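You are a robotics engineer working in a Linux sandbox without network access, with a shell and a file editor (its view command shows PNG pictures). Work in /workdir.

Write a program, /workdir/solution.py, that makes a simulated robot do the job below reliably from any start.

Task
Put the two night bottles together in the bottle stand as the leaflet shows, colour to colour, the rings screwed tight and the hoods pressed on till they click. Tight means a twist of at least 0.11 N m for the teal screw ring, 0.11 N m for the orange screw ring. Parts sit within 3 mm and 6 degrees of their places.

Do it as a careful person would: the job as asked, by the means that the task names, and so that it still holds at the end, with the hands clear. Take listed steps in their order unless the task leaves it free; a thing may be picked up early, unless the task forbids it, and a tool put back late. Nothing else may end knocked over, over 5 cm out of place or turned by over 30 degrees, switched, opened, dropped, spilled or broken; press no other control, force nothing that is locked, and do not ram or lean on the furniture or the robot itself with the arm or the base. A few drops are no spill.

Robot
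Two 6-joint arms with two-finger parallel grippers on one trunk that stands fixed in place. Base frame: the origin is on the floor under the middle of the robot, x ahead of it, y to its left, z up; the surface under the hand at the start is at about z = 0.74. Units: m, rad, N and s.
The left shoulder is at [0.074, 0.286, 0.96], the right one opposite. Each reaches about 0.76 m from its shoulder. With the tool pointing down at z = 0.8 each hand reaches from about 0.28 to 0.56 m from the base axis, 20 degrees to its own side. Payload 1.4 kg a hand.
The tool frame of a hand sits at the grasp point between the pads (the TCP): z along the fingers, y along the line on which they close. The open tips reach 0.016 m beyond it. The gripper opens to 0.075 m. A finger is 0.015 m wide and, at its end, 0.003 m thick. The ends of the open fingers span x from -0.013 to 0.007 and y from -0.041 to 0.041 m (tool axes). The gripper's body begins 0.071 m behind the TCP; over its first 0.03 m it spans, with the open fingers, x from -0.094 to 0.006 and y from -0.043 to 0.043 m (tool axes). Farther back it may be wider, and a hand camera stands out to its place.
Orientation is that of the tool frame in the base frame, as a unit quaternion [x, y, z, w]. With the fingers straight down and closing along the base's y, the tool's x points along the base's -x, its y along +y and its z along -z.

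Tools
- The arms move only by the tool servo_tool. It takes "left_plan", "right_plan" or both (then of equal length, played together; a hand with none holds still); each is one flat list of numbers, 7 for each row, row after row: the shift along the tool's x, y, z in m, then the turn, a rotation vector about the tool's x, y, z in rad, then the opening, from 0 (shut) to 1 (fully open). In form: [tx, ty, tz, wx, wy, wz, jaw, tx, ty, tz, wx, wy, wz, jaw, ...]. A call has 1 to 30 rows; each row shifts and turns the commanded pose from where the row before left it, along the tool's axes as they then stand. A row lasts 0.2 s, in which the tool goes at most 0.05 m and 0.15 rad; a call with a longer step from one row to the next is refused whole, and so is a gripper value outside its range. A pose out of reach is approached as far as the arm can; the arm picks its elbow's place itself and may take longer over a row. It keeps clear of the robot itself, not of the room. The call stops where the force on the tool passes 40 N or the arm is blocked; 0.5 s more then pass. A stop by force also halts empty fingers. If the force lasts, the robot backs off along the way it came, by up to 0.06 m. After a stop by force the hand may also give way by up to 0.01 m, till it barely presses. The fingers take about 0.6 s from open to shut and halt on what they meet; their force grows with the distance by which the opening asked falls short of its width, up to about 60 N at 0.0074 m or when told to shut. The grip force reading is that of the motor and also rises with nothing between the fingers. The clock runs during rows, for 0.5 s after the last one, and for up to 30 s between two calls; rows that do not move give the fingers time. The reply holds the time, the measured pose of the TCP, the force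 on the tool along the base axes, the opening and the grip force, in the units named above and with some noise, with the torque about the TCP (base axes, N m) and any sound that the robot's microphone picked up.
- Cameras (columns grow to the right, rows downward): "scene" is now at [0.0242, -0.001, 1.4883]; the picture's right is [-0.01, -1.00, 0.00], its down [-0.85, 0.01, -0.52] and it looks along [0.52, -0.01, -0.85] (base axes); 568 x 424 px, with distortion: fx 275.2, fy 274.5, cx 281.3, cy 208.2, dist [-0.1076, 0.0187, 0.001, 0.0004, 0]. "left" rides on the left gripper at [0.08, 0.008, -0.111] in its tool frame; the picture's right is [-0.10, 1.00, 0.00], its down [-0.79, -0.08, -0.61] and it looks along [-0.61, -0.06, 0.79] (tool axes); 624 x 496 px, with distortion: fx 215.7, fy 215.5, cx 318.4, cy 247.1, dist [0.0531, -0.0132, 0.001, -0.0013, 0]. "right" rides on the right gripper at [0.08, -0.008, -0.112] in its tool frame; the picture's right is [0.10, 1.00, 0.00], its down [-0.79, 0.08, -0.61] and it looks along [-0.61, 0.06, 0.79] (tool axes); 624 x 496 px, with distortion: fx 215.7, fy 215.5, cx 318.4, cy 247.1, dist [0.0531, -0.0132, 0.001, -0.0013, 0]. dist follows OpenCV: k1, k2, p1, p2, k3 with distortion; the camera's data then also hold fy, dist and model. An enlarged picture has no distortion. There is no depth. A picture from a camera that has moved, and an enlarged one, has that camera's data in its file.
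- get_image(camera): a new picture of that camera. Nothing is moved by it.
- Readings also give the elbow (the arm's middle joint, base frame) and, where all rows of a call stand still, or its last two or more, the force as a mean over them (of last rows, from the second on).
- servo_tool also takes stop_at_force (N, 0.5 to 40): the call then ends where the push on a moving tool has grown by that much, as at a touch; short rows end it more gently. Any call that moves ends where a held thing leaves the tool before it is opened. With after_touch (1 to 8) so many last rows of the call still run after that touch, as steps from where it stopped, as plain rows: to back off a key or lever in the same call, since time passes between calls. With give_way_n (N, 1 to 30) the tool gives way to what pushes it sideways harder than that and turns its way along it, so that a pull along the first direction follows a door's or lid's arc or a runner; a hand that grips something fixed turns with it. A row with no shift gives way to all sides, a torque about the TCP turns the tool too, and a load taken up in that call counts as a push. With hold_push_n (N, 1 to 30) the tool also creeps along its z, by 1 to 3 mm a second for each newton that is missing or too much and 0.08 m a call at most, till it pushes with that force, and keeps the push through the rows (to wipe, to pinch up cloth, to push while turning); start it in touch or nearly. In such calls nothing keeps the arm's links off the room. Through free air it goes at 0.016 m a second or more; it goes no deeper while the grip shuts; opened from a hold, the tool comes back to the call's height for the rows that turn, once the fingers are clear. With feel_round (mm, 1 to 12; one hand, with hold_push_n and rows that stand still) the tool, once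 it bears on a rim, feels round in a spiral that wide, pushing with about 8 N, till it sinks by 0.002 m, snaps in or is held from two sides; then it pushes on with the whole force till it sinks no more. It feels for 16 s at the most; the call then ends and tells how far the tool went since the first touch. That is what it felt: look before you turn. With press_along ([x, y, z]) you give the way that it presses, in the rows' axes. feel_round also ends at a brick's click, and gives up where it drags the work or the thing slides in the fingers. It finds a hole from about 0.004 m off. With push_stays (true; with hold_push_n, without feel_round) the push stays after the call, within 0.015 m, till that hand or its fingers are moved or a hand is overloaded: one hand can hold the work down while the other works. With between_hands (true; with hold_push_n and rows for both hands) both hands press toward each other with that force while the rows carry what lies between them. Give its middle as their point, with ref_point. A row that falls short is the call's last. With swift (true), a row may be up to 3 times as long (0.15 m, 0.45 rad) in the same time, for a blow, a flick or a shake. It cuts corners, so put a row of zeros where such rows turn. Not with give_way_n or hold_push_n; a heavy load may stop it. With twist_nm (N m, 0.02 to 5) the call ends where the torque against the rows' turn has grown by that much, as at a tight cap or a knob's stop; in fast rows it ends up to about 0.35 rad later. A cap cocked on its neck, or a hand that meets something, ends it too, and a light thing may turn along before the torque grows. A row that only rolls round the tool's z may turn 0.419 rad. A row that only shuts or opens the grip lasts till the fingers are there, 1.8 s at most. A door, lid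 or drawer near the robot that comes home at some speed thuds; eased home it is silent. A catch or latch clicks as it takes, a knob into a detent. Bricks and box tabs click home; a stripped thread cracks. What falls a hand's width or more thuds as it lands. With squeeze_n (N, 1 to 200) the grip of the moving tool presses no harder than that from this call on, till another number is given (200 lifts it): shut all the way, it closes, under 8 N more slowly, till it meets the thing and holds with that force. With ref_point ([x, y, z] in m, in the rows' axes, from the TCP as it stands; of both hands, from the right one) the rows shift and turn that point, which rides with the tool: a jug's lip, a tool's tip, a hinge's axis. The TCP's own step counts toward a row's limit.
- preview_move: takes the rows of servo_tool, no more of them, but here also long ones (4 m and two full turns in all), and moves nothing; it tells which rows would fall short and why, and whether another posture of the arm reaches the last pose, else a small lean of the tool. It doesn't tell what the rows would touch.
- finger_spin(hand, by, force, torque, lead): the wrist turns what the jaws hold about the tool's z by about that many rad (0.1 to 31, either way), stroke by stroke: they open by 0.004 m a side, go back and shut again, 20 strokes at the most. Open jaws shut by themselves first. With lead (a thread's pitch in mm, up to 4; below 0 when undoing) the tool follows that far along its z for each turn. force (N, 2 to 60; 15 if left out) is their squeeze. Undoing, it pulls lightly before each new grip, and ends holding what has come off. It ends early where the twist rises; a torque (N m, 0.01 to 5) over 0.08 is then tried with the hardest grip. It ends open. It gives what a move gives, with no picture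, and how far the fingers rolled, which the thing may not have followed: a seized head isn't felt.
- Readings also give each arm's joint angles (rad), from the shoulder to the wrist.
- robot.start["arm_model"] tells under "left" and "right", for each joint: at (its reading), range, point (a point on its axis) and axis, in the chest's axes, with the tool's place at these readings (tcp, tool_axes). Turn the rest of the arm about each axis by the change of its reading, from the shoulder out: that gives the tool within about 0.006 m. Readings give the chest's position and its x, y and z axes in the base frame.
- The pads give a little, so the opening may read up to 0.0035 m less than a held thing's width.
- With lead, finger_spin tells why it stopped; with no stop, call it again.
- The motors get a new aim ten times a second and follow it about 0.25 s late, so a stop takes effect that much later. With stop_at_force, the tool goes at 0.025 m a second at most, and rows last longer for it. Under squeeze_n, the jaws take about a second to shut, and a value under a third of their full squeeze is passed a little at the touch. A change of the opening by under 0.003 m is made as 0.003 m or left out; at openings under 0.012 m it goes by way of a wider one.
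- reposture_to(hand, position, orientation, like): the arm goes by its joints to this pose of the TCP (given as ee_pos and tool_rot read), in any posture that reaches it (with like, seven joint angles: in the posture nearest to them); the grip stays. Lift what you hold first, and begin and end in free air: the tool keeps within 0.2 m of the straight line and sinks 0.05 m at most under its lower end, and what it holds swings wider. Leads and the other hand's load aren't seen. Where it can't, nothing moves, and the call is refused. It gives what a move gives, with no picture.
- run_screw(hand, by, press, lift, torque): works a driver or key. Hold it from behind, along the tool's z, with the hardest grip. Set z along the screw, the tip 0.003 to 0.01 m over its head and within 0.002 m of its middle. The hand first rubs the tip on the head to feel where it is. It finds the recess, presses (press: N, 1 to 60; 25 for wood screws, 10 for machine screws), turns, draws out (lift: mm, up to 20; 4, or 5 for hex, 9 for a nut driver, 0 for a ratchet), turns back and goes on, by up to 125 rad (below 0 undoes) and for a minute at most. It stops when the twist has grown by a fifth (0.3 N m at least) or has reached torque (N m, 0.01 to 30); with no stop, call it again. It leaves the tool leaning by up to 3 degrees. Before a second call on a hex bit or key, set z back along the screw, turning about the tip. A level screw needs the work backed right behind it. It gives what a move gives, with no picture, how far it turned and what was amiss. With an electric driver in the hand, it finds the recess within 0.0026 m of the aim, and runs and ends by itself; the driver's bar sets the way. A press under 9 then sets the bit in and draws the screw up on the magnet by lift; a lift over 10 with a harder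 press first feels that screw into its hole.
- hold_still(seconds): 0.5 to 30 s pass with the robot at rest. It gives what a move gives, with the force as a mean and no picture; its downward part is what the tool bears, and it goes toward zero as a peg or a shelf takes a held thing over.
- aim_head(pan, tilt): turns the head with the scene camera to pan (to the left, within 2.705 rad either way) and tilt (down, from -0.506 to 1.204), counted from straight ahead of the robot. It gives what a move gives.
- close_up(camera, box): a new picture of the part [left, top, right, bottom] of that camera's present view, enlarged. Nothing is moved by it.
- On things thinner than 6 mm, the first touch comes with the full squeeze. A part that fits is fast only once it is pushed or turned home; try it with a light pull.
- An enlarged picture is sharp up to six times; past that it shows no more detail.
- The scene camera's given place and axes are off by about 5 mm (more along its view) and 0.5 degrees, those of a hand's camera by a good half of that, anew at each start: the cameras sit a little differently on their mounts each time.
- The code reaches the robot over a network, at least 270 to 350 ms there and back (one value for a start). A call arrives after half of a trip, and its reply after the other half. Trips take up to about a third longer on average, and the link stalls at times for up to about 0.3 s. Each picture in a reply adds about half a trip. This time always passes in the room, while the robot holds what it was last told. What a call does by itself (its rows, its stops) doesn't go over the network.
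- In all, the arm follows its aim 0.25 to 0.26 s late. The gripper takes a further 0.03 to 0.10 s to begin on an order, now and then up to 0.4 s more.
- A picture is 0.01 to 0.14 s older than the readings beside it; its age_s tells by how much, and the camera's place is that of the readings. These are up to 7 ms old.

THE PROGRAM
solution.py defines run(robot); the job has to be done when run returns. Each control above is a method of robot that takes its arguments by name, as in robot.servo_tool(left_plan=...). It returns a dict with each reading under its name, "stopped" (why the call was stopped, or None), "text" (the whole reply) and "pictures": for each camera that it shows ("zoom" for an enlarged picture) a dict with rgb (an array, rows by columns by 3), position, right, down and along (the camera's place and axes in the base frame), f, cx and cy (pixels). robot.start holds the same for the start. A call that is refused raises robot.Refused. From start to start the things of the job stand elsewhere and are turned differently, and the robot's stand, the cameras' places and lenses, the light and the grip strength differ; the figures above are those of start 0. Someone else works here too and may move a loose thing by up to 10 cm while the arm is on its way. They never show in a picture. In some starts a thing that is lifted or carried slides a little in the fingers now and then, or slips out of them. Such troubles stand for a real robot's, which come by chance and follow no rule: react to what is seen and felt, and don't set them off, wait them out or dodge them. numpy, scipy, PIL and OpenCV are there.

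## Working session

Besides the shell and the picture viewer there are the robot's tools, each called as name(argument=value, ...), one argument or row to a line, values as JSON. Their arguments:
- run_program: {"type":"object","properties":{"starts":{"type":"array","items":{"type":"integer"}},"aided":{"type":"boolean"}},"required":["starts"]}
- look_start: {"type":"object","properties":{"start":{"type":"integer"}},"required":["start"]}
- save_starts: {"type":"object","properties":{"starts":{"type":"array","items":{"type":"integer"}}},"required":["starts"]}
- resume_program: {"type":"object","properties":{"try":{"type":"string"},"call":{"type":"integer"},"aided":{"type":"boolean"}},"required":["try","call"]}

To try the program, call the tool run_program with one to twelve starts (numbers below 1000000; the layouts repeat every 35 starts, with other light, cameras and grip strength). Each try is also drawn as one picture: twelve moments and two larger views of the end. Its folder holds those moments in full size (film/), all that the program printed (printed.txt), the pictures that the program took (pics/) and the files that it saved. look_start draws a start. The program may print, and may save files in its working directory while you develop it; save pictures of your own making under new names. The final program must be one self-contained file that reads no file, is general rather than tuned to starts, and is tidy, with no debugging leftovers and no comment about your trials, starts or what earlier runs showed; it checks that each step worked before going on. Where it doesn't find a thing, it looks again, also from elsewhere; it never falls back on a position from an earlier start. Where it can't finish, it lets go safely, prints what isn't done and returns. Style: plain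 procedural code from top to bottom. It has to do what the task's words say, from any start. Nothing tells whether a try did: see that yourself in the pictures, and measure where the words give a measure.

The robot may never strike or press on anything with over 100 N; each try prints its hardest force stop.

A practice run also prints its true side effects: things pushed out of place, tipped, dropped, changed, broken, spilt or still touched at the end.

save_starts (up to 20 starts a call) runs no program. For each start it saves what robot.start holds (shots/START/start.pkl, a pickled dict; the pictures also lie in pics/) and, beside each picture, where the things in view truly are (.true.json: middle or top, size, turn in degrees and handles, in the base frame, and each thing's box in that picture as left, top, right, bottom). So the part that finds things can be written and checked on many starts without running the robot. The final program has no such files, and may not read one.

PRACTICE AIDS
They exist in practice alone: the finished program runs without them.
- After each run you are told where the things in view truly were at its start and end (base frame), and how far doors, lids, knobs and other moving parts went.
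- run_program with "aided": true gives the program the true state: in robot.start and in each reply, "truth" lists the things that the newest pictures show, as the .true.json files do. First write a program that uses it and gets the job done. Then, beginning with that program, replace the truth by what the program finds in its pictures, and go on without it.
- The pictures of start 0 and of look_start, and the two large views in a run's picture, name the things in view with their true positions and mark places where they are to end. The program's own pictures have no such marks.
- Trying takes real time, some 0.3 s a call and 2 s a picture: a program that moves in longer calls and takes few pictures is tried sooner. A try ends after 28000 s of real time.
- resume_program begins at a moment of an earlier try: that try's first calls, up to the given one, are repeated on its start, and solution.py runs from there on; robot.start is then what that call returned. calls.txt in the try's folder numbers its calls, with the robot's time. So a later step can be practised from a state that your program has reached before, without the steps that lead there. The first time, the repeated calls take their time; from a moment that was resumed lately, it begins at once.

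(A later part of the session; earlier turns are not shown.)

```bash
cd /workdir && sed -n 1,520p solution.py
```

```text
"""Assemble two baby bottles in their stand: bottles, vent tubes, teats, screw rings, hoods.

Every part is a solid of revolution, found by fitting its outline in the pictures. One Kalman
filter holds the parts' poses together with the errors of the cameras and of the arms' readings.
"""
from contextlib import suppress
from functools import cache
from itertools import product
from types import SimpleNamespace

import cv2
import numpy as np
from scipy.spatial import ConvexHull
from scipy.spatial.transform import Rotation

# ---------------------------------------------------------------- dimensions

TABLE = 0.74
TABLE_AREA = (0.18, 0.85), (-0.62, 0.62)
LEAFLET = (0.15, 0.42, 0.26)        # how far it leans back, its width, its height
UP = np.array([0.0, 0.0, 1.0])
SIDE = {"left": 1, "right": -1}
OTHER = {"left": "right", "right": "left"}
COLOURS = ("teal", "orange")

# Profiles of the parts: (radius, height) in mm, from the foot outwards and up.
PROFILES = {
    "socket": [(28, 12), (33.2, 12), (33.2, 36), (30.8, 36), (28, 33), (28, 12)],
    "bottle": [(0, 0), (25, 0), (27.5, 3), (27.5, 75), (20.5, 85), (20.5, 100), (0, 100)],
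    "tube": [(0, 0), (3.3, 0), (5.8, 5), (5.8, 60.5), (16, 60.5), (17.6, 66.5), (21, 66.5), (21, 68.5),
             (11.2, 68.5), (11.2, 77.5), (10, 79), (0, 79)],
    "teat": [(0, 0), (21, 0), (21, 2.5), (15.8, 2.5), (15.4, 16), (12, 21.5), (5, 27), (4.3, 30),
             (5.5, 34), (4.5, 37), (2.5, 38), (0, 38)],
    "ring": [(22.5, 0), (28.5, 0), (28.5, 3.7), (25.3, 3.7), (24.2, 17), (17, 17), (17, 14),
             (22.5, 14), (22.5, 0)],
    "hood": [(0, 0), (29, 0), (29, 7), (28.3, 7.5), (27.3, 30), (24.6, 40), (22, 47), (17.4, 52),
             (12, 54), (0, 54)],
    "sleeve": [(7, 8), (10.6, 8), (10.6, 74), (7, 74), (7, 8)],
}
# The plates under the two sockets and the two sleeves: length, width, thickness, corner radius.
PLATES = {"socket": (0.21, 0.104, 0.012, 0.02), "sleeve": (0.124, 0.06, 0.008, 0.016)}
SOCKETS_APART = 0.112
# How far a part that is not upright can be tilted when it is at rest (degrees).
TILTS = {"bottle": (90, 180), "tube": (76, 67, 136, 180), "teat": (114, 180), "ring": (180,), "hood": (92, 180)}
CLEAR_ABOVE = {"bottle": 80}        # the glass neck's rim is too faint beside its thread to be of use
PRINTED_LINES = {"bottle": [(27.5, 19), (27.5, 57), (27.5, 70)]}

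# The grips: the fingertips' height over the part's foot, its width there, the squeeze in N, and the
# angles between the tool and the part's axis that the part's shape allows.
FROM_ABOVE = np.radians([-30, -15, 0, 10, 20, 28, 36, 43, 48, 51, 58, 68, 78, 90])
ALL_ROUND = np.r_[np.radians([-90, -75, -60, -45]), FROM_ABOVE]
FROM_BELOW = np.radians([-150, -135, -120, -105, 55, 70, 85, 100, 115, 130, 145])
GRIPS = {"bottle": (0.055, 0.055, 25, ALL_ROUND), "tube": (0.0728, 0.0224, 15, FROM_ABOVE),
         "teat": (0.005, 0.0316, 7, FROM_ABOVE), "ring": (0.0078, 0.0503, 15, FROM_ABOVE),
         "hood": (0.014, 0.056, 18, ALL_ROUND), "ring's flange": (-0.006, 0.056, 40, FROM_ABOVE),
         "ring's rim": (0.003, 0.056, 20, np.radians([-150, -135, -130, 160, 180])),
         "tube's stem": (0.026, 0.0116, 15, np.r_[np.radians([-75, -60, -52, -45, -38]), FROM_BELOW]),
         "tube's neck": (0.04, 0.0116, 15, np.radians([-135, -120, -105, -90, -75, 115, 130, 145])),
         "tube's end": (0.008, 0.0116, 15, np.r_[np.radians([-90, -45, -38, -30, 30, 37, 45]), FROM_BELOW])}
# These are good for moving a part, not for fitting it.
SPARE_GRIPS = {"tube": ("tube's stem", "tube's neck", "tube's end"), "ring": ("ring's rim",)}
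# Tilts (degrees) at which a part can be left on the table, each with the ways of letting it go for that:
# at what tilt, and how high over the table.
RELEASES = {"bottle": {0: [(0, 0)], 90: [(90, 0)]}, "tube": {76: [(76, 0), (92, 0)]},
            "teat": {0: [(0, 0), (35, 0)], 114: [(114, 0)]}, "ring": {0: [(0, 0), (45, 0), (60, 0.052), (55, 0.07)]},
            "hood": {0: [(0, 0), (25, 0)], 92: [(92, 0), (110, 0)]}}
SOFT = ("bottle", "teat", "hood")
# Where a part goes, in the leaflet's order: onto what, its foot's height over that one's foot, how far
# it reaches over what is there, and how much of that way is a close fit.
SEATS = {"bottle": ("socket", 0.012, 0.024, 0.024), "tube": ("bottle", 0.0335, 0.0665, 0.007),
         "teat": ("bottle", 0.102, 0.011, 0.011), "ring": ("bottle", 0.0955, 0.045, 0.01),
         "hood": ("bottle", 0.095, 0.045, 0.014)}
SITS_RIGHT = np.array([0.003, 0.0025, 0.08])    # how far a part may be off its seat: aside, upwards, and in tilt
THREAD_PITCH, TIGHT_HEIGHT = 0.004, 0.091
MOST_ATTEMPTS = 10                  # at any one part

# The arm: link lengths (m), joint ranges (rad), and the hand camera's place in the tool frame.
UPPER_ARM, FOREARM, FOREARM_BEND = 0.264, np.hypot(0.245, 0.06), np.arctan2(0.06, 0.245)
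WRIST_LINK, WRIST_TO_TCP = 0.074, np.array([0.044, 0.0, 0.1663])
JOINT_LOW = np.array([-2.58, -1.536, 0.035, -1.536, 0.035, -2.059])
JOINT_HIGH = np.array([1.3, 2.059, 3.054, 1.536, 3.107, 2.059])     # the first keeps the arm off the head's mast
JOINT_STIFFNESS = np.array([300, 460, 370, 16, 10, 10])     # N m per rad
OPEN = 0.075

# The gripper as convex pieces, each a list of slabs (z, x from, x to, y from, y to) in mm.
# A finger's y counts outwards from its pad.
FINGER_PIECES = [[(16, -5, 6.5, 0, 2.7), (-12, -30, 6.5, 0, 7.7)],
                 [(-12, -30, 6.5, 0, 7.7), (-36, -58, 7, 0, 18)],
                 [(-36, -58, 7, 0, 18), (-45, -94, 7, 0, 25), (-66, -94, 7, 0, 28)]]
BODY_PIECES = [[(-57, -94, 6, -44, 44), (-102, -94, 6, -44, 44)],
               [(-102, -74, -14, -30, 30), (-200, -74, -14, -30, 30)],
               [(-105, -15, 80, -12, 12), (-125, -15, 80, -12, 12)],
               [(-98, 92, 97, -26, 26), (-116, 68, 111, -26, 26), (-142, 68, 78, -26, 26)]]
# A finger's outline as the hand's camera sees it.
FINGER_OUTLINE = np.array([(-29.8, 0.8, -12.3), (-14.4, -0.1, 4.8), (-4.6, 0, 15.6), (5.5, 0, 15.5),
                           (6.1, 2.7, 16.1), (6.3, 7.6, -11.9), (6.6, 15.4, -31.4)]) / 1000

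S = SimpleNamespace()      # everything that the program knows during one run


# ---------------------------------------------------------------- rotations and kinematics

def unit(v):
    return v / (np.linalg.norm(v, axis=-1, keepdims=True) + 1e-12)


def rot(vector):
    return cv2.Rodrigues(np.asarray(vector, float))[0]


def rotvec(R):
    return Rotation.from_matrix(R).as_rotvec()


def turn_onto(a, b):
    """The smallest rotation that takes direction a to direction b."""
    axis = np.cross(a, b)
    return rot(unit(axis) * np.arctan2(np.linalg.norm(axis), a @ b))


def about(point, R=np.eye(3)):
    """Maps a shift and a turn about point, in the axes R, to a twist about the base origin."""
    M = np.kron(np.eye(2), R)
    M[:3, 3:] = np.cross(point, R.T).T
    return M


def tool_axes(azimuth, lean):
    """Tool orientation with level jaws, the fingers leaning from straight down towards azimuth."""
    azimuth, lean = np.broadcast_arrays(np.asarray(azimuth, float), np.asarray(lean, float))
    ca, sa, cl, sl = np.cos(azimuth), np.sin(azimuth), np.cos(lean), np.sin(lean)
    return np.stack([np.stack([-ca * cl, -sa * cl, -sl], -1), np.stack([-sa, ca, 0 * ca], -1),
                     np.stack([ca * sl, sa * sl, -cl], -1)], -1)


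def shoulder(hand):
    return np.array([0.06, 0.3 * SIDE[hand], 0.96])


def solve_arm(hand, p, R):
    """Joint angles for tool poses (any leading shape), and the length that the arm has to spare."""
    side, z = SIDE[hand], R[..., 2]
    wrist = p - R @ WRIST_TO_TCP - shoulder(hand)
    yaw = np.arctan2(wrist[..., 1], wrist[..., 0])
    out = np.stack([np.cos(yaw), np.sin(yaw), 0 * yaw], -1)
    pitch = np.arctan2((z * out).sum(-1), z[..., 2]) % (2 * np.pi)
    u = np.hypot(wrist[..., 0], wrist[..., 1]) - 0.02 - WRIST_LINK * np.sin(pitch)
    v = wrist[..., 2] - WRIST_LINK * np.cos(pitch)
    span = np.hypot(u, v)
    bend = np.arccos(np.clip((span ** 2 - UPPER_ARM ** 2 - FOREARM ** 2) / (2 * UPPER_ARM * FOREARM), -1, 1))
    lift = np.arctan2(u, v) - np.arctan2(FOREARM * np.sin(bend), UPPER_ARM + FOREARM * np.cos(bend))
    elbow = bend + FOREARM_BEND
    swing = np.pi / 2 + side * np.arcsin(np.clip((z * np.cross(UP, out)).sum(-1), -1, 1))
    zero = np.cos(pitch)[..., None] * out - np.sin(pitch)[..., None] * UP
    roll = -side * np.arctan2((R[..., 0] * np.cross(z, zero)).sum(-1), (R[..., 0] * zero).sum(-1))
    return np.stack([-side * yaw, lift, elbow, pitch - lift - elbow, swing, roll], -1), UPPER_ARM + FOREARM - span


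def arm_frames(hand, q):
    """A point on each joint's axis, the axes, and the tool pose for joint angles q."""
    side = SIDE[hand]
    out = np.array([np.cos(q[0]), -side * np.sin(q[0]), 0.0])
    across = np.cross(UP, out)
    pitch = q[1] + q[2] + q[3]
    upper, fore, link, zero = (np.sin(a) * out + np.cos(a) * UP
                               for a in (q[1], q[1] + q[2] - FOREARM_BEND, pitch, pitch + np.pi / 2))
    points = np.cumsum([shoulder(hand), 0.02 * out, UPPER_ARM * upper, FOREARM * fore,
                        WRIST_LINK * link, np.zeros(3)], axis=0)
    z = np.sin(q[4]) * link - side * np.cos(q[4]) * across
    x = np.cos(q[5]) * zero - side * np.sin(q[5]) * np.cross(z, zero)
    R = np.stack([x, np.cross(z, x), z], -1)
    axes = np.array([-side * UP, across, across, across, -side * zero, -side * z])
    return points, axes, points[5] + R @ WRIST_TO_TCP, R


def slab_corners(slabs):
    return np.array([(x, y, z) for z, x0, x1, y0, y1 in slabs for x in (x0, x1) for y in (y0, y1)]) / 1000


@cache
def gripper_faces(opening):
    """Face equations of the gripper's convex pieces in the tool frame."""
    pieces = [slab_corners(slabs) for slabs in BODY_PIECES]
    pieces += [(slab_corners(slabs) + [0, opening / 2, 0]) * [1, side, 1]
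               for slabs in FINGER_PIECES for side in (1, -1)]
    return [ConvexHull(piece).equations for piece in pieces]


# ---------------------------------------------------------------- pictures

def make_view(camera, picture):
    """A picture with its camera model, as read, and its colour gradients."""
    u, _, vt = np.linalg.svd(np.stack([picture["right"], picture["down"], picture["along"]], -1))
    rgb = cv2.GaussianBlur(picture["rgb"].astype(np.float32), (0, 0), 0.8)
    red, green, blue = np.moveaxis(rgb / np.float32(0.8 * np.median(rgb[::4, ::4]) + 40), -1, 0)
    opponent = np.dstack([(red + green + blue) * 0.23, (red - green) * 1.3, (red + green) / 2 - blue])
    return SimpleNamespace(
        camera=camera, read=(np.array(picture["position"], float), u @ vt), rgb=rgb,
        f=np.array([picture["f"], picture.get("fy", picture["f"])]), c=np.array([picture["cx"], picture["cy"]]),
        dist=np.array(picture.get("dist", np.zeros(5))), size=np.array(rgb.shape[1::-1]),
        gx=cv2.Sobel(opponent, cv2.CV_32F, 1, 0, scale=0.125), gy=cv2.Sobel(opponent, cv2.CV_32F, 0, 1, scale=0.125))


def project(view, X):
    Y = (X - view.p) @ view.R
    depth = np.maximum(Y[..., 2], 1e-3)
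    x, y = Y[..., 0] / depth, Y[..., 1] / depth
    k1, k2, p1, p2, k3 = view.dist
    r2 = np.minimum(x * x + y * y, 4.0)
    k = 1 + r2 * (k1 + r2 * (k2 + r2 * k3))
    return np.stack([x * k + 2 * p1 * x * y + p2 * (r2 + 2 * x * x),
                     y * k + p1 * (r2 + 2 * y * y) + 2 * p2 * x * y], -1) * view.f + view.c


def in_picture(view, X, border=4):
    uv = project(view, X)
    return (unit(X - view.p) @ view.R[:, 2] > 0.5) & np.all((uv > border) & (uv < view.size - 1 - border), -1)


def sample(image, uv):
    """Image values at pixels uv, an array of shape (rows, columns, 2)."""
    uv = uv.astype(np.float32)
    return cv2.remap(image, uv[..., 0], uv[..., 1], cv2.INTER_LINEAR)


def edge_strength(view, uv, normal):
    gradient = sample(view.gx, uv) * normal[..., :1] + sample(view.gy, uv) * normal[..., 1:]
    return np.sqrt(np.einsum("...i,...i", gradient, gradient))


def nearest_edges(view, uv, normal, reach):
    """For each outline point: how far along its normal the likeliest edge lies, and how clear it is."""
    steps = np.arange(-np.ceil(2.5 * reach + 1), np.ceil(2.5 * reach + 1) + 0.1, 0.5)
    g = edge_strength(view, uv[:, None] + normal[:, None] * steps[:, None], normal[:, None])
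    peak = (g[:, 1:-1] >= g[:, :-2]) & (g[:, 1:-1] > g[:, 2:])
    score = peak * np.minimum(g[:, 1:-1], 0.06) * np.exp(-0.5 * (steps[1:-1] / reach) ** 2)
    best = score.argmax(1) + 1
    mass = np.exp(-0.5 * (steps - steps[best][:, None]) ** 2) * g ** 2
    clear = np.clip((g[np.arange(len(g)), best] - 0.008) / 0.025, 0, 1) * (score.max(1) > 0)
    return (mass * steps).sum(1) / (mass.sum(1) + 1e-12), clear


# ---------------------------------------------------------------- outlines of the parts

def make_shape(kind):
    corners = np.array(PROFILES[kind], float) / 1000
    sides = np.diff(corners, axis=0)
    solid = np.zeros((440, 160), np.uint8)          # the cross-section, at 0.25 mm a cell
    cv2.fillPoly(solid, [np.round(corners * 64000).astype(np.int32)], 1, shift=4)
    skin = [(r * np.cos(a), r * np.sin(a), h) for corner, side in zip(corners, sides)
            for r, h in np.linspace(corner, corner + side, int(np.linalg.norm(side) / 0.002) + 1, endpoint=False)
            for a in np.linspace(0, 2 * np.pi, int(np.pi * r / 0.001) + 1, endpoint=False)]
    padded = np.pad(solid, ((160, 160), (0, 160)))
    outside, inside = (cv2.distanceTransform(cells, cv2.DIST_L2, 5)[::4, ::4] / 4000 for cells in (1 - padded, padded))
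    return SimpleNamespace(distance=outside - inside,
                           corners=corners, sides=sides, skin=np.array(skin), normals=unit(sides[:, ::-1] * [1, -1]),
                           solid=cv2.erode(solid, np.ones((3, 3), np.uint8)) > 0,
                           lines=np.array(PRINTED_LINES.get(kind, [])) / 1000, clear=CLEAR_ABOVE.get(kind, 999) / 1000,
                           radius=corners[:, 0].max(), height=corners[:, 1].max())


SHAPES = {kind: make_shape(kind) for kind in PROFILES}


def hidden_by(shape, points, eye):
    """Which points the shape hides from the eye; all in the shape's frame."""
    way = unit(eye - points)
    to_middle = UP * shape.height / 2 - points
    along = (to_middle * way).sum(-1)
    bound = np.hypot(shape.radius, shape.height / 2)
    near = (np.linalg.norm(np.cross(to_middle, way), axis=-1) < bound) & (along > -bound)
    steps = np.maximum(along[near, None] - bound, 0) + np.arange(0.0012, 2 * bound, 0.0012)
    Y = (points[near, None] + way[near, None] * steps[..., None]) * 4000
    r, h = (np.hypot(Y[..., 0], Y[..., 1]) + 0.8).astype(int), np.round(Y[..., 2]).astype(int)
    hidden = np.zeros(len(points), bool)
    hidden[near] = (shape.solid[np.clip(h, 0, 439), np.minimum(r, 159)] & (h >= 0)).any(1)
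    return hidden


def outline(shape, eye, step):
    """Points and tangents of the silhouette and the creases that the eye sees, in the shape's frame."""
    distance, bearing = np.hypot(eye[0], eye[1]) + 1e-9, np.arctan2(eye[1], eye[0])
    rows = []                                       # radius, height, angle, tangent (out, round, up)
    for i, ((r, h), side, normal) in enumerate(zip(shape.corners, shape.sides, shape.normals)):
        length = np.linalg.norm(side)
        if abs(normal[0]) > 1e-3 and length > 0.0012:
            cosine = (r - normal[1] * (eye[2] - h) / normal[0]) / distance
            count = max(1, int(length / step))
            if abs(cosine) < 1:
                rows += [(r + side[0] * t, h + side[1] * t, sign * np.arccos(cosine), side[0], 0, side[1])
                         for t in (np.arange(count) + 0.5) / count for sign in (1, -1)]
        if r > 0 and h < shape.clear:
            before = shape.normals[i - 1]
            angles = np.linspace(0, 2 * np.pi, max(8, int(2 * np.pi * r / step)), endpoint=False)
            a, b = (n[0] * (distance * np.cos(angles) - r) + n[1] * (eye[2] - h) > 0 for n in (before, normal))
            convex = before[0] * normal[1] > before[1] * normal[0]
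            shown = ((a != b) & convex) | (a & b & (before @ normal < 0.75))
            rows += [(r, h, angle, 0, 1, 0) for angle in angles[shown]]
    rows += [(r, h, angle, 0, 1, 0) for r, h in shape.lines for angle in np.arange(-1.2, 1.2, step / r)]
    rows = np.array(rows)
    out = np.stack([np.cos(rows[:, 2] + bearing), np.sin(rows[:, 2] + bearing), np.zeros(len(rows))], -1)
    points = rows[:, :1] * out + rows[:, 1:2] * UP
    tangents = unit(rows[:, 3:4] * out + rows[:, 4:5] * np.cross(UP, out) + rows[:, 5:] * UP)
    seen = ~hidden_by(shape, points, eye)
    return points[seen], tangents[seen]


def hidden_by_gripper(p, R, opening, points, eye, own_camera):
    """Which points a gripper at pose p, R hides from the eye."""
    start, end, margin = (points - p) @ R, (eye - p) @ R, 0.0015 if own_camera else 0.006
    hidden = np.zeros(len(points), bool)
    faces = gripper_faces(round(opening, 3))
    for piece in faces[:2] + faces[4:] if own_camera else faces:
        a, b = (at @ piece[:, :3].T + piece[:, 3] - margin for at in (start, end))
        t = a / (a - b + 1e-12)
        hidden |= np.where(a > b, t, 0).max(1) < np.minimum(np.where(a < b, t, 1).min(1), 1)
    return hidden


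def hidden_by_arm(hand, points, eye, own_camera):
    """Which points a hand, or its arm, hides from the eye."""
    hidden = hidden_by_gripper(*frame(hand)[:2], S.reply[hand + "_opening"], points, eye, own_camera)
    if not own_camera:
        way = unit(eye - points)
        for ball in arm_balls(hand, S.arms[hand].joints):
            hidden |= (np.linalg.norm(np.cross(ball - points, way), axis=1) < 0.055) & \
                      (np.linalg.norm(ball - eye) < np.linalg.norm(points - eye, axis=1))
    return hidden


def arm_balls(hand, q):
    """Centres of balls of about 5 cm radius that cover the arm from the shoulder to the wrist."""
    points, axes, _, _ = arm_frames(hand, q)
    return np.vstack([np.linspace(points[1], points[2], 6), np.linspace(points[2], points[3], 6)[1:],
                      (points[3] + points[4]) / 2, points[4] + 0.04 * SIDE[hand] * axes[4]])


def squash(name):
    """How the jaws deform a soft part that they hold."""
    part = S.parts[name]
    if not (part.known and part.parent in SIDE and part.kind in SOFT):
        return np.eye(3)
    across = frame(part.parent)[1][:, 1]
    share = np.clip((S.reply[part.parent + "_opening"] + 0.0004) / GRIPS[part.kind][1], 0.6, 1)
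    return np.eye(3) - (1 - share) * np.outer(across, across)


def visible_outline(view, name, p, R):
    """The outline of a part at pose p, R, without what other things hide, and the share that is left."""
    shape = SHAPES[S.parts[name].kind]
    step = np.clip(4 * np.linalg.norm(p - view.p) / view.f[0], 0.0015, 0.004)
    M = squash(name) @ R
    points, tangents = outline(shape, np.linalg.solve(M, view.p - p), step)
    points, tangents = p + points @ M.T, tangents @ M.T
    seen = in_picture(view, points)
    for other, part in S.parts.items():
        if other != name and located(other) and seen.any():
            po, Ro, _ = frame(other)
            seen[seen] = ~hidden_by(SHAPES[part.kind], (points[seen] - po) @ Ro, (view.p - po) @ Ro)
    for hand in SIDE:
        if seen.any():
            seen[seen] = ~hidden_by_arm(hand, points[seen], view.p, hand == view.camera)
    return points[seen], tangents[seen], seen.mean()


def outline_in_picture(view, points, tangents):
    """Pixels, edge normals, and each pixel's movement per twist of the points about the base origin."""
    uv = project(view, points)
    slope = np.stack([project(view, points + 1e-5 * axis) - uv for axis in np.eye(3)], -1) / 1e-5
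    along = unit(np.einsum("nij,nj->ni", slope, tangents))
    return uv, along[:, ::-1] * [1, -1], np.concatenate([slope, np.cross(points[:, None], slope)], -1)


def best_shift(view, uv, normal, spread):
    """The shift of an outline, of covariance spread in pixels, that lays it best on the picture's edges."""
    reach = np.minimum(3.5 * np.sqrt(np.diag(spread)) + 1.5, 90)
    step = 1.5 if reach.max() < 45 else 2.2
    grid = np.stack(np.meshgrid(*(np.arange(-(r // step), r // step + 1) * step for r in reach)), -1).reshape(-1, 2)
    cost = np.einsum("ni,ij,nj->n", grid, np.linalg.inv(spread + np.eye(2)), grid)
    grid, cost = grid[cost < 13], cost[cost < 13]
    every = max(1, len(uv) // 90)
    strength = edge_strength(view, uv[None, ::every] + grid[:, None], normal[None, ::every])
    return grid[np.argmax(np.minimum(strength / 0.05, 1).mean(1) - 0.004 * cost)]


def moved(twist, points, pivot):
    """Points after a twist about the base origin, applied as a true rotation about the pivot."""
    return pivot + twist[:3] + np.cross(twist[3:], pivot) + (points - pivot) @ rot(twist[3:]).T


def fit_outline(view, trace, pivot, spread):
    """Fits the outline trace(twist) to the picture, for a twist of prior covariance spread.

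    Returns the twist, its information matrix and vector from the picture alone, and the share of
    the outline that lies on edges."""
    twist = np.zeros(6)
    points, tangents = trace(twist)
    if len(points) < 12:
        return None
    uv, normal, motion = outline_in_picture(view, points, tangents)
    middle = motion.mean(0)
    in_pixels = middle @ spread @ middle.T
    twist = spread @ middle.T @ np.linalg.solve(in_pixels + 0.25 * np.eye(2), best_shift(view, uv, normal, in_pixels))
    rest = spread - spread @ middle.T @ np.linalg.solve(in_pixels + np.eye(2), middle @ spread)
    wide = np.clip(np.sqrt(np.einsum("nij,jk,nik->n", motion, rest, motion).max()), 1.5, 6)
    prior = np.linalg.inv(spread)
    for number, reach in enumerate(np.geomspace(wide, 1.0, 6)):
        if number in (0, 3):
            base = twist
            traced, tangents = trace(base)
            if len(traced) < 12:
                return None
        points = moved(twist - base, traced, pivot)
        uv, normal, motion = outline_in_picture(view, points, tangents)
        J = np.einsum("ni,nij->nj", normal, motion)
        offset, clear = nearest_edges(view, uv, normal, reach)
        target = offset + J @ twist
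        for _ in range(4):
            weight = clear / (1 + ((target - J @ twist) / (0.7 * reach)) ** 2) ** 2 / max(1.0, reach / 1.5) ** 2
            H, b = J.T @ (J * weight[:, None]), J.T @ (weight * target)
            twist = np.linalg.solve(H + prior, b)
    return SimpleNamespace(twist=twist, H=H, b=b, count=len(points), uv=uv,
                           quality=np.mean(clear * (np.abs(target - J @ twist) < 1.0)))


# ---------------------------------------------------------------- the filter

# Standard deviations of the errors (m, rad).
SCENE_ERROR = [0.004, 0.004, 0.006] + [0.007] * 3
MOUNT_ERROR = [0.002, 0.002, 0.004] + [0.004] * 3
ARM_ERROR = [0.012, 0.012, 0.012, 0.012, 0.012, 0.05] + [0.01] * 3 + [0.003] * 3 + [0.02] * 3 + [0.003] * 3
POSTURE_ERROR = np.array([0.003] * 3 + [0.015] * 3)


def add_state(name, deviations, mean=0.0):
    """Gives the filter a block of unknowns, or starts an existing block anew."""
    if name not in S.block:
        S.block[name] = slice(len(S.x), len(S.x) + len(deviations))
        S.x, S.P = np.pad(S.x, (0, len(deviations))), np.pad(S.P, (0, len(deviations)))
    block = S.block[name]
    S.x[block], S.P[block], S.P[:, block] = mean, 0, 0
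    S.P[block, block] = np.diag(np.square(deviations))


def loosen(name, deviations):
    S.P[S.block[name], S.block[name]] += np.diag(np.square(deviations))


def put_part(name, parent, position, deviations, R=np.eye(3)):
    """Sets where a part's foot is believed to be, in the frame of its parent (None: the base)."""
    part = S.parts[name]
    part.parent, part.R, part.known = parent, R, True
    add_state(name, deviations, np.r_[position, 0, 0])


def located(name):
    """Whether the place of a part is known, and that of whatever it sits on."""
    return name not in S.parts or (S.parts[name].known and located(S.parts[name].parent))


def arm_error_basis(hand, p, R):
    """Shift and turn of the tool per unknown of the arm: joint offsets, sag, tool offset, base offset."""
    points, axes, _, _ = arm_frames(hand, solve_arm(hand, p, R)[0])
    joints = np.hstack([np.cross(axes, p - points), axes]).T
    masses = [(points[2] + points[3]) / 2, points[4]]
    sag = [np.cross(masses[0] - points[1], -UP) @ axes[1] + np.cross(masses[1] - points[1], -UP) @ axes[1],
           np.cross(masses[0] - points[2], -UP) @ axes[2] + np.cross(masses[1] - points[2], -UP) @ axes[2],
           np.cross((points[4] + p) / 2 - points[3], -UP) @ axes[3] * 4]
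    return np.hstack([joints, joints[:, 1:4] * sag, np.kron(np.eye(2), R), np.eye(6)[:, :3]])


def note_pose(hand, p, R):
    """Takes in a hand's pose as read. What was learnt about its last posture fades as it moves."""
    arm = S.arms[hand]
    joints = solve_arm(hand, p, R)[0]
    change = np.linalg.norm(p - arm.noted[0]) + 0.1 * np.linalg.norm(rotvec(R @ arm.noted[1].T))
    if change > 0.002:
        keep = np.exp(-change / 0.15)
        block = S.block[hand + " posture"]
        S.x[block] *= keep
        S.P[block] *= keep
        S.P[:, block] *= keep
        loosen(hand + " posture", POSTURE_ERROR * np.sqrt(1 - keep ** 2))
        arm.noted = p, R
    arm.read, arm.joints, arm.basis = (p, R), joints, arm_error_basis(hand, p, R)


def note_reply(reply):
    if "left_ee_pos" in reply:
        S.reply = reply
        for hand in SIDE:
            note_pose(hand, *read_pose(reply, hand))
    return reply


def read_pose(reply, hand):
    return np.array(reply[hand + "_ee_pos"], float), Rotation.from_quat(reply[hand + "_tool_rot"]).as_matrix()


def frame(name):
    """Best estimate of the pose of a hand or part, and its twist per change of the filter's state."""
    G = np.zeros((6, len(S.x)))
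    if name is None:
        return np.zeros(3), np.eye(3), G
    if name in SIDE:
        arm = S.arms[name]
        error = arm.basis @ S.x[S.block[name]] + S.x[S.block[name + " posture"]]
        p, R = arm.read[0] + error[:3], rot(error[3:]) @ arm.read[1]
        G[:, S.block[name + " posture"]] = about(p)
        G[:, S.block[name]] = about(p) @ arm.basis
        return p, R, G
    part, x = S.parts[name], S.x[S.block[name]]
    p, R, G = frame(part.parent)
    p, own = p + R @ x[:3], R @ part.R
    G[:, S.block[name]] = np.hstack([about(p, R)[:, :3], about(p, own)[:, 3:5]])
    return p, own @ rot([x[3], x[4], 0]), G


def middle_of(name):
    p, R, _ = frame(name)
```

run_program(
  starts=[212,213,214,215,216,217,218,219,220,221,222,223],
)

```text
start 212: the program ran to its end; ended at 1465 s after 679 calls; force stops 0; side effects: none; picture: runs/048_start212/film.png
truly, at the start (base frame, m): bottle stand middle [0.504, 0.1, 0.758], turned -90.0 degrees; teal wide bottle middle [0.359, 0.051, 0.79], turned -119.0 degrees; vent tube middle [0.553, 0.385, 0.779], turned 108.0 degrees; wide teat middle [0.538, 0.479, 0.759], turned -91.0 degrees; orange wide bottle middle [0.533, -0.191, 0.79], turned -88.0 degrees; vent tube middle [0.555, 0.318, 0.779], turned 73.0 degrees; wide teat middle [0.424, -0.067, 0.759], turned -176.0 degrees; teal screw ring middle [0.374, 0.245, 0.748], turned 169.0 degrees; teal bottle hood middle [0.411, 0.342, 0.767], turned -174.0 degrees; orange screw ring middle [0.314, -0.036, 0.748], turned -103.0 degrees; orange bottle hood middle [0.489, -0.301, 0.767], turned 178.0 degrees; tube holder middle [0.62, 0.1, 0.777], turned -90.0 degrees
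truly, at the end (base frame, m): bottle stand middle [0.505, 0.1, 0.758], turned -90.0 degrees; teal wide bottle middle [0.512, 0.157, 0.802], turned -8.0 degrees; vent tube middle [0.511, 0.045, 0.825], turned 48.0 degrees; orange wide bottle middle [0.512, 0.045, 0.802], turned -74.0 degrees; vent tube middle [0.512, 0.156, 0.825], turned 34.0 degrees; wide teat middle [0.511, 0.045, 0.873], turned -176.0 degrees; teal screw ring middle [0.512, 0.157, 0.852], turned -58.0 degrees; teal bottle hood middle [0.512, 0.157, 0.874], turned 46.0 degrees; orange screw ring middle [0.512, 0.045, 0.852], turned -179.0 degrees; orange bottle hood middle [0.512, 0.045, 0.874], turned -142.0 degrees
Both bottles are put together.

start 213: the program ran to its end; ended at 1388 s after 653 calls; force stops 0; side effects: none; picture: runs/048_start213/film.png
truly, at the start (base frame, m): bottle stand middle [0.38, -0.068, 0.758], turned 23.0 degrees; teal wide bottle middle [0.509, 0.087, 0.79], turned 64.0 degrees; vent tube middle [0.533, 0.225, 0.779], turned -131.0 degrees; wide teat middle [0.628, 0.099, 0.759], turned -141.0 degrees; orange wide bottle middle [0.631, -0.269, 0.79], turned -49.0 degrees; vent tube middle [0.381, -0.246, 0.779], turned -131.0 degrees; wide teat middle [0.494, -0.274, 0.759], turned -19.0 degrees; teal screw ring middle [0.337, 0.084, 0.748], turned 128.0 degrees; teal bottle hood middle [0.56, 0.341, 0.767], turned 74.0 degrees; orange screw ring middle [0.405, -0.205, 0.748], turned 90.0 degrees; orange bottle hood middle [0.579, -0.183, 0.767], turned -178.0 degrees
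truly, at the end (base frame, m): bottle stand middle [0.38, -0.068, 0.758], turned 23.0 degrees; teal wide bottle middle [0.327, -0.084, 0.802], turned 26.0 degrees; vent tube middle [0.43, -0.04, 0.825], turned -178.0 degrees; wide teat middle [0.43, -0.039, 0.873], turned -178.0 degrees; orange wide bottle middle [0.429, -0.039, 0.802], turned -17.0 degrees; vent tube middle [0.326, -0.084, 0.825], turned -119.0 degrees; teal screw ring middle [0.327, -0.084, 0.852], turned 9.0 degrees; teal bottle hood middle [0.327, -0.084, 0.874], turned 24.0 degrees; orange screw ring middle [0.429, -0.039, 0.852], turned 103.0 degrees; orange bottle hood middle [0.429, -0.039, 0.874], turned -159.0 degrees
Both bottles are put together.

start 214: the program ran to its end; ended at 1426 s after 675 calls; force stops 0; side effects: none; picture: runs/048_start214/film.png
truly, at the start (base frame, m): bottle stand middle [0.446, 0.119, 0.758], turned 25.0 degrees; teal wide bottle middle [0.662, 0.336, 0.79], turned -63.0 degrees; vent tube middle [0.498, 0.34, 0.779], turned 113.0 degrees; wide teat middle [0.667, 0.432, 0.759], turned 58.0 degrees; orange wide bottle middle [0.399, -0.078, 0.79], turned 81.0 degrees; vent tube middle [0.494, -0.102, 0.779], turned 78.0 degrees; wide teat middle [0.652, 0.013, 0.759], turned -14.0 degrees; teal screw ring middle [0.448, 0.43, 0.748], turned -158.0 degrees; teal bottle hood middle [0.279, 0.193, 0.767], turned 4.0 degrees; orange screw ring middle [0.609, -0.215, 0.748], turned 30.0 degrees; orange bottle hood middle [0.49, -0.023, 0.767], turned 81.0 degrees
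truly, at the end (base frame, m): bottle stand middle [0.446, 0.119, 0.758], turned 25.0 degrees; teal wide bottle middle [0.393, 0.101, 0.802], turned -110.0 degrees; vent tube middle [0.494, 0.149, 0.825], turned 73.0 degrees; wide teat middle [0.493, 0.149, 0.873], turned 6.0 degrees; orange wide bottle middle [0.494, 0.149, 0.802], turned 102.0 degrees; vent tube middle [0.393, 0.101, 0.825], turned 79.0 degrees; teal screw ring middle [0.393, 0.101, 0.852], turned 46.0 degrees; teal bottle hood middle [0.393, 0.101, 0.874], turned 64.0 degrees; orange screw ring middle [0.494, 0.149, 0.852], turned -44.0 degrees; orange bottle hood middle [0.494, 0.149, 0.874], turned 82.0 degrees
Both bottles are put together.

start 215: the program ran to its end; ended at 1489 s after 701 calls; force stops 0; side effects: none; picture: runs/048_start215/film.png
truly, at the start (base frame, m): bottle stand middle [0.408, -0.046, 0.758], turned 5.0 degrees; teal wide bottle middle [0.47, 0.174, 0.79], turned -132.0 degrees; vent tube middle [0.357, 0.263, 0.754], turned 3.0 degrees; wide teat middle [0.462, 0.086, 0.759], turned 51.0 degrees; orange wide bottle middle [0.302, 0.076, 0.79], turned 40.0 degrees; vent tube middle [0.611, -0.122, 0.779], turned -168.0 degrees; wide teat middle [0.535, -0.157, 0.759], turned 153.0 degrees; teal screw ring middle [0.364, 0.326, 0.748], turned -67.0 degrees; teal bottle hood middle [0.571, 0.169, 0.767], turned -127.0 degrees; orange screw ring middle [0.626, -0.252, 0.748], turned -66.0 degrees; orange bottle hood middle [0.529, -0.246, 0.767], turned 78.0 degrees; tube holder middle [0.57, 0.05, 0.777], turned -90.0 degrees
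truly, at the end (base frame, m): bottle stand middle [0.408, -0.045, 0.758], turned 5.0 degrees; teal wide bottle middle [0.353, -0.044, 0.802], turned -180.0 degrees; vent tube middle [0.465, -0.033, 0.825], turned -7.0 degrees; orange wide bottle middle [0.464, -0.034, 0.802], turned -11.0 degrees; vent tube middle [0.354, -0.043, 0.825], turned -167.0 degrees; wide teat middle [0.465, -0.034, 0.873], turned 149.0 degrees; teal screw ring middle [0.353, -0.044, 0.852], turned -116.0 degrees; teal bottle hood middle [0.353, -0.044, 0.874], turned -156.0 degrees; orange screw ring middle [0.464, -0.034, 0.852], turned -148.0 degrees; orange bottle hood middle [0.464, -0.034, 0.874], turned 98.0 degrees
Both bottles are put together.

start 216: the program ran to its end; ended at 1424 s after 670 calls; force stops 0; side effects: none; picture: runs/048_start216/film.png
truly, at the start (base frame, m): bottle stand middle [0.335, -0.059, 0.758], turned 94.0 degrees; teal wide bottle middle [0.491, 0.241, 0.79], turned -48.0 degrees; vent tube middle [0.478, 0.069, 0.779], turned -115.0 degrees; wide teat middle [0.407, 0.168, 0.759], turned -179.0 degrees; orange wide bottle middle [0.468, -0.18, 0.79], turned 3.0 degrees; vent tube middle [0.384, -0.259, 0.779], turned 138.0 degrees; wide teat middle [0.596, -0.344, 0.759], turned 55.0 degrees; teal screw ring middle [0.544, 0.332, 0.748], turned 0.0 degrees; teal bottle hood middle [0.268, 0.271, 0.767], turned -89.0 degrees; orange screw ring middle [0.445, -0.286, 0.748], turned 44.0 degrees; orange bottle hood middle [0.619, -0.248, 0.767], turned 152.0 degrees; tube holder middle [0.57, 0.0, 0.777], turned -90.0 degrees
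truly, at the end (base frame, m): bottle stand middle [0.335, -0.059, 0.758], turned 94.0 degrees; teal wide bottle middle [0.332, -0.115, 0.802], turned -119.0 degrees; vent tube middle [0.326, -0.005, 0.825], turned -154.0 degrees; wide teat middle [0.327, -0.005, 0.873], turned 131.0 degrees; orange wide bottle middle [0.326, -0.004, 0.802], turned 16.0 degrees; vent tube middle [0.332, -0.115, 0.825], turned 137.0 degrees; teal screw ring middle [0.332, -0.115, 0.852], turned -170.0 degrees; teal bottle hood middle [0.332, -0.115, 0.874], turned -59.0 degrees; orange screw ring middle [0.326, -0.004, 0.852], turned -14.0 degrees; orange bottle hood middle [0.326, -0.004, 0.874], turned -169.0 degrees
Both bottles are put together.

start 217: the program ran to its end; ended at 1543 s after 702 calls; force stops 0; side effects: none; picture: runs/048_start217/film.png
truly, at the start (base frame, m): bottle stand middle [0.415, 0.144, 0.758], turned -104.0 degrees; teal wide bottle middle [0.476, 0.39, 0.79], turned 1.0 degrees; vent tube middle [0.636, 0.17, 0.759], turned -87.0 degrees; wide teat middle [0.589, 0.321, 0.759], turned 22.0 degrees; orange wide bottle middle [0.428, -0.203, 0.79], turned 10.0 degrees; vent tube middle [0.603, 0.057, 0.779], turned 68.0 degrees; wide teat middle [0.475, -0.03, 0.759], turned 105.0 degrees; teal screw ring middle [0.344, 0.364, 0.748], turned 102.0 degrees; teal bottle hood middle [0.495, 0.478, 0.767], turned 42.0 degrees; orange screw ring middle [0.614, -0.059, 0.748], turned 124.0 degrees; orange bottle hood middle [0.39, -0.11, 0.767], turned -38.0 degrees; tube holder middle [0.594, 0.176, 0.777], turned -103.0 degrees
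truly, at the end (base frame, m): bottle stand middle [0.415, 0.145, 0.758], turned -104.0 degrees; teal wide bottle middle [0.433, 0.198, 0.802], turned -48.0 degrees; vent tube middle [0.408, 0.089, 0.825], turned 165.0 degrees; wide teat middle [0.409, 0.09, 0.873], turned -17.0 degrees; orange wide bottle middle [0.408, 0.09, 0.802], turned 22.0 degrees; vent tube middle [0.432, 0.199, 0.825], turned 67.0 degrees; teal screw ring middle [0.433, 0.198, 0.852], turned -32.0 degrees; teal bottle hood middle [0.433, 0.198, 0.874], turned 3.0 degrees; orange screw ring middle [0.408, 0.089, 0.852], turned 47.0 degrees; orange bottle hood middle [0.408, 0.089, 0.874], turned -15.0 degrees
Both bottles are put together.

start 218: the program ran to its end; ended at 1985 s after 843 calls; force stops 0; side effects: none; picture: runs/048_start218/film.png
truly, at the start (base frame, m): bottle stand middle [0.386, -0.058, 0.758], turned 68.0 degrees; teal wide bottle middle [0.547, 0.116, 0.79], turned 60.0 degrees; vent tube middle [0.451, 0.212, 0.779], turned -146.0 degrees; wide teat middle [0.533, 0.405, 0.759], turned 95.0 degrees; orange wide bottle middle [0.638, -0.264, 0.79], turned 96.0 degrees; vent tube middle [0.533, -0.042, 0.779], turned -116.0 degrees; wide teat middle [0.4, -0.374, 0.759], turned -103.0 degrees; teal screw ring middle [0.352, 0.173, 0.748], turned 26.0 degrees; teal bottle hood middle [0.546, 0.247, 0.767], turned -144.0 degrees; orange screw ring middle [0.331, -0.266, 0.748], turned 143.0 degrees; orange bottle hood middle [0.449, -0.231, 0.767], turned -89.0 degrees; tube holder middle [0.575, -0.006, 0.777], turned -94.0 degrees
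truly, at the end (base frame, m): bottle stand middle [0.388, -0.059, 0.758], turned 68.0 degrees; teal wide bottle middle [0.362, -0.11, 0.802], turned 13.0 degrees; vent tube middle [0.402, -0.006, 0.825], turned 172.0 degrees; wide teat middle [0.401, -0.006, 0.873], turned 32.0 degrees; orange wide bottle middle [0.402, -0.005, 0.802], turned 122.0 degrees; vent tube middle [0.362, -0.11, 0.825], turned -136.0 degrees; wide teat middle [0.361, -0.11, 0.873], turned -78.0 degrees; teal screw ring middle [0.362, -0.11, 0.852], turned -107.0 degrees; teal bottle hood middle [0.362, -0.11, 0.874], turned 176.0 degrees; orange screw ring middle [0.402, -0.005, 0.852], turned -41.0 degrees; orange bottle hood middle [0.34, -0.196, 0.768], turned -65.0 degrees
the left hand stopped in row 6 (left hand): the held thing left the tool; the commanded pose is now the measured one
the left hand meets something on its way down
the orange hood slipped out of the right hand
the orange hood is not where it should be
the orange hood is not where it should be
the orange hood is not where it should be
the orange hood is not where it should be
the orange hood is not where it should be
the orange hood is not where it should be
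the orange hood is not where it should be
the orange hood is not where it should be
the orange hood is not where it should be
Not done: teal hood, orange hood

start 219: the program ran to its end; ended at 1521 s after 719 calls; force stops 0; side effects: none; picture: runs/048_start219/film.png
truly, at the start (base frame, m): bottle stand middle [0.387, 0.049, 0.758], turned 8.0 degrees; teal wide bottle middle [0.534, 0.19, 0.79], turned -98.0 degrees; vent tube middle [0.259, 0.257, 0.775], turned -53.0 degrees; wide teat middle [0.57, 0.315, 0.759], turned 0.0 degrees; orange wide bottle middle [0.619, -0.114, 0.79], turned -83.0 degrees; vent tube middle [0.36, -0.093, 0.779], turned 154.0 degrees; wide teat middle [0.331, -0.191, 0.759], turned 8.0 degrees; teal screw ring middle [0.323, 0.315, 0.748], turned 40.0 degrees; teal bottle hood middle [0.308, 0.217, 0.767], turned -100.0 degrees; orange screw ring middle [0.527, -0.075, 0.748], turned 21.0 degrees; orange bottle hood middle [0.602, -0.228, 0.767], turned -123.0 degrees; tube holder middle [0.57, 0.05, 0.777], turned -90.0 degrees
truly, at the end (base frame, m): bottle stand middle [0.388, 0.049, 0.758], turned 8.0 degrees; teal wide bottle middle [0.332, 0.048, 0.802], turned 112.0 degrees; vent tube middle [0.444, 0.065, 0.825], turned -141.0 degrees; wide teat middle [0.444, 0.066, 0.873], turned -49.0 degrees; orange wide bottle middle [0.443, 0.065, 0.802], turned -81.0 degrees; vent tube middle [0.331, 0.048, 0.825], turned 166.0 degrees; teal screw ring middle [0.332, 0.048, 0.852], turned -97.0 degrees; teal bottle hood middle [0.332, 0.048, 0.874], turned -110.0 degrees; orange screw ring middle [0.443, 0.065, 0.852], turned -77.0 degrees; orange bottle hood middle [0.443, 0.065, 0.874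], turned -95.0 degrees
Both bottles are put together.

start 220: the program ran to its end; ended at 1453 s after 676 calls; force stops 0; side effects: none; picture: runs/048_start220/film.png
truly, at the start (base frame, m): bottle stand middle [0.329, 0.048, 0.758], turned 174.0 degrees; teal wide bottle middle [0.518, 0.193, 0.79], turned 55.0 degrees; vent tube middle [0.386, -0.124, 0.779], turned 174.0 degrees; wide teat middle [0.612, 0.348, 0.759], turned 131.0 degrees; orange wide bottle middle [0.569, -0.112, 0.79], turned -149.0 degrees; vent tube middle [0.626, -0.202, 0.779], turned 175.0 degrees; wide teat middle [0.712, -0.2, 0.759], turned -147.0 degrees; teal screw ring middle [0.301, 0.201, 0.748], turned 6.0 degrees; teal bottle hood middle [0.524, 0.276, 0.767], turned 176.0 degrees; orange screw ring middle [0.469, -0.205, 0.748], turned 165.0 degrees; orange bottle hood middle [0.45, -0.304, 0.767], turned 176.0 degrees; tube holder middle [0.57, 0.05, 0.777], turned -90.0 degrees
truly, at the end (base frame, m): bottle stand middle [0.329, 0.048, 0.758], turned 174.0 degrees; teal wide bottle middle [0.385, 0.036, 0.802], turned 5.0 degrees; vent tube middle [0.274, 0.047, 0.825], turned -179.0 degrees; wide teat middle [0.275, 0.047, 0.873], turned 42.0 degrees; orange wide bottle middle [0.274, 0.048, 0.802], turned -110.0 degrees; vent tube middle [0.384, 0.036, 0.825], turned -173.0 degrees; teal screw ring middle [0.385, 0.036, 0.852], turned 5.0 degrees; teal bottle hood middle [0.385, 0.036, 0.874], turned 136.0 degrees; orange screw ring middle [0.274, 0.048, 0.852], turned 110.0 degrees; orange bottle hood middle [0.274, 0.048, 0.874], turned -124.0 degrees
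Both bottles are put together.

start 221: the program ran to its end; ended at 1607 s after 738 calls; force stops 0; side effects: none; picture: runs/048_start221/film.png
truly, at the start (base frame, m): bottle stand middle [0.39, 0.107, 0.758], turned 9.0 degrees; teal wide bottle middle [0.388, 0.384, 0.79], turned -164.0 degrees; vent tube middle [0.616, 0.033, 0.759], turned -100.0 degrees; wide teat middle [0.441, -0.111, 0.759], turned 10.0 degrees; orange wide bottle middle [0.593, -0.118, 0.79], turned -90.0 degrees; vent tube middle [0.628, 0.135, 0.779], turned 180.0 degrees; wide teat middle [0.553, -0.241, 0.759], turned -82.0 degrees; teal screw ring middle [0.619, 0.29, 0.748], turned 40.0 degrees; teal bottle hood middle [0.518, 0.429, 0.767], turned 111.0 degrees; orange screw ring middle [0.343, -0.13, 0.748], turned -71.0 degrees; orange bottle hood middle [0.586, -0.323, 0.767], turned 70.0 degrees; tube holder middle [0.577, 0.041, 0.777], turned -94.0 degrees
truly, at the end (base frame, m): bottle stand middle [0.39, 0.107, 0.758], turned 9.0 degrees; teal wide bottle middle [0.334, 0.105, 0.802], turned 132.0 degrees; vent tube middle [0.443, 0.122, 0.825], turned -170.0 degrees; wide teat middle [0.443, 0.122, 0.873], turned 17.0 degrees; orange wide bottle middle [0.444, 0.122, 0.802], turned -74.0 degrees; vent tube middle [0.333, 0.105, 0.825], turned 135.0 degrees; teal screw ring middle [0.334, 0.105, 0.852], turned -105.0 degrees; teal bottle hood middle [0.334, 0.105, 0.874], turned 52.0 degrees; orange screw ring middle [0.444, 0.122, 0.852], turned -146.0 degrees; orange bottle hood middle [0.444, 0.122, 0.874], turned 120.0 degrees
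the orange tube is not where it should be
the orange tube is not where it should be
the orange tube is not where it should be
Both bottles are put together.

start 222: the program ran to its end; ended at 1460 s after 667 calls; force stops 0; side effects: none; picture: runs/048_start222/film.png
truly, at the start (base frame, m): bottle stand middle [0.416, 0.015, 0.758], turned 2.0 degrees; teal wide bottle middle [0.588, 0.132, 0.79], turned 143.0 degrees; vent tube middle [0.584, 0.221, 0.779], turned -40.0 degrees; wide teat middle [0.416, 0.13, 0.759], turned 36.0 degrees; orange wide bottle middle [0.501, -0.351, 0.79], turned 28.0 degrees; vent tube middle [0.472, -0.183, 0.779], turned -55.0 degrees; wide teat middle [0.551, -0.14, 0.759], turned 147.0 degrees; teal screw ring middle [0.756, 0.288, 0.748], turned 154.0 degrees; teal bottle hood middle [0.329, 0.261, 0.767], turned 176.0 degrees; orange screw ring middle [0.669, -0.299, 0.748], turned 2.0 degrees; orange bottle hood middle [0.382, -0.104, 0.767], turned -78.0 degrees
truly, at the end (base frame, m): bottle stand middle [0.416, 0.015, 0.758], turned 2.0 degrees; teal wide bottle middle [0.36, 0.021, 0.802], turned 107.0 degrees; vent tube middle [0.471, 0.021, 0.825], turned -82.0 degrees; orange wide bottle middle [0.472, 0.022, 0.802], turned 60.0 degrees; vent tube middle [0.36, 0.02, 0.825], turned -40.0 degrees; wide teat middle [0.471, 0.021, 0.873], turned 146.0 degrees; teal screw ring middle [0.36, 0.021, 0.852], turned 5.0 degrees; teal bottle hood middle [0.36, 0.021, 0.874], turned 46.0 degrees; orange screw ring middle [0.472, 0.022, 0.852], turned -67.0 degrees; orange bottle hood middle [0.472, 0.022, 0.874], turned -68.0 degrees
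Both bottles are put together.

start 223: the program ran to its end; ended at 1612 s after 751 calls; force stops 0; side effects: none; picture: runs/048_start223/film.png
truly, at the start (base frame, m): bottle stand middle [0.398, -0.116, 0.758], turned 180.0 degrees; teal wide bottle middle [0.395, 0.076, 0.79], turned -65.0 degrees; vent tube middle [0.614, -0.154, 0.779], turned -119.0 degrees; wide teat middle [0.443, 0.192, 0.759], turned -134.0 degrees; orange wide bottle middle [0.591, -0.26, 0.79], turned 173.0 degrees; vent tube middle [0.489, -0.027, 0.779], turned 180.0 degrees; wide teat middle [0.407, -0.021, 0.759], turned -47.0 degrees; teal screw ring middle [0.44, 0.334, 0.748], turned -95.0 degrees; teal bottle hood middle [0.604, 0.298, 0.767], turned -166.0 degrees; orange screw ring middle [0.583, -0.421, 0.748], turned -19.0 degrees; orange bottle hood middle [0.492, -0.224, 0.767], turned -55.0 degrees; tube holder middle [0.57, -0.05, 0.777], turned -90.0 degrees
truly, at the end (base frame, m): bottle stand middle [0.398, -0.116, 0.758], turned 180.0 degrees; teal wide bottle middle [0.455, -0.122, 0.802], turned -108.0 degrees; vent tube middle [0.456, -0.121, 0.825], turned -135.0 degrees; wide teat middle [0.342, -0.12, 0.873], turned -179.0 degrees; orange wide bottle middle [0.343, -0.121, 0.802], turned -162.0 degrees; vent tube middle [0.343, -0.121, 0.825], turned 169.0 degrees; teal screw ring middle [0.455, -0.122, 0.852], turned 110.0 degrees; teal bottle hood middle [0.455, -0.122, 0.874], turned 145.0 degrees; orange screw ring middle [0.343, -0.121, 0.852], turned -74.0 degrees; orange bottle hood middle [0.343, -0.121, 0.874], turned -6.0 degrees
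the orange teat does not go down into its place
the orange ring is not where it should be
Both bottles are put together.
```

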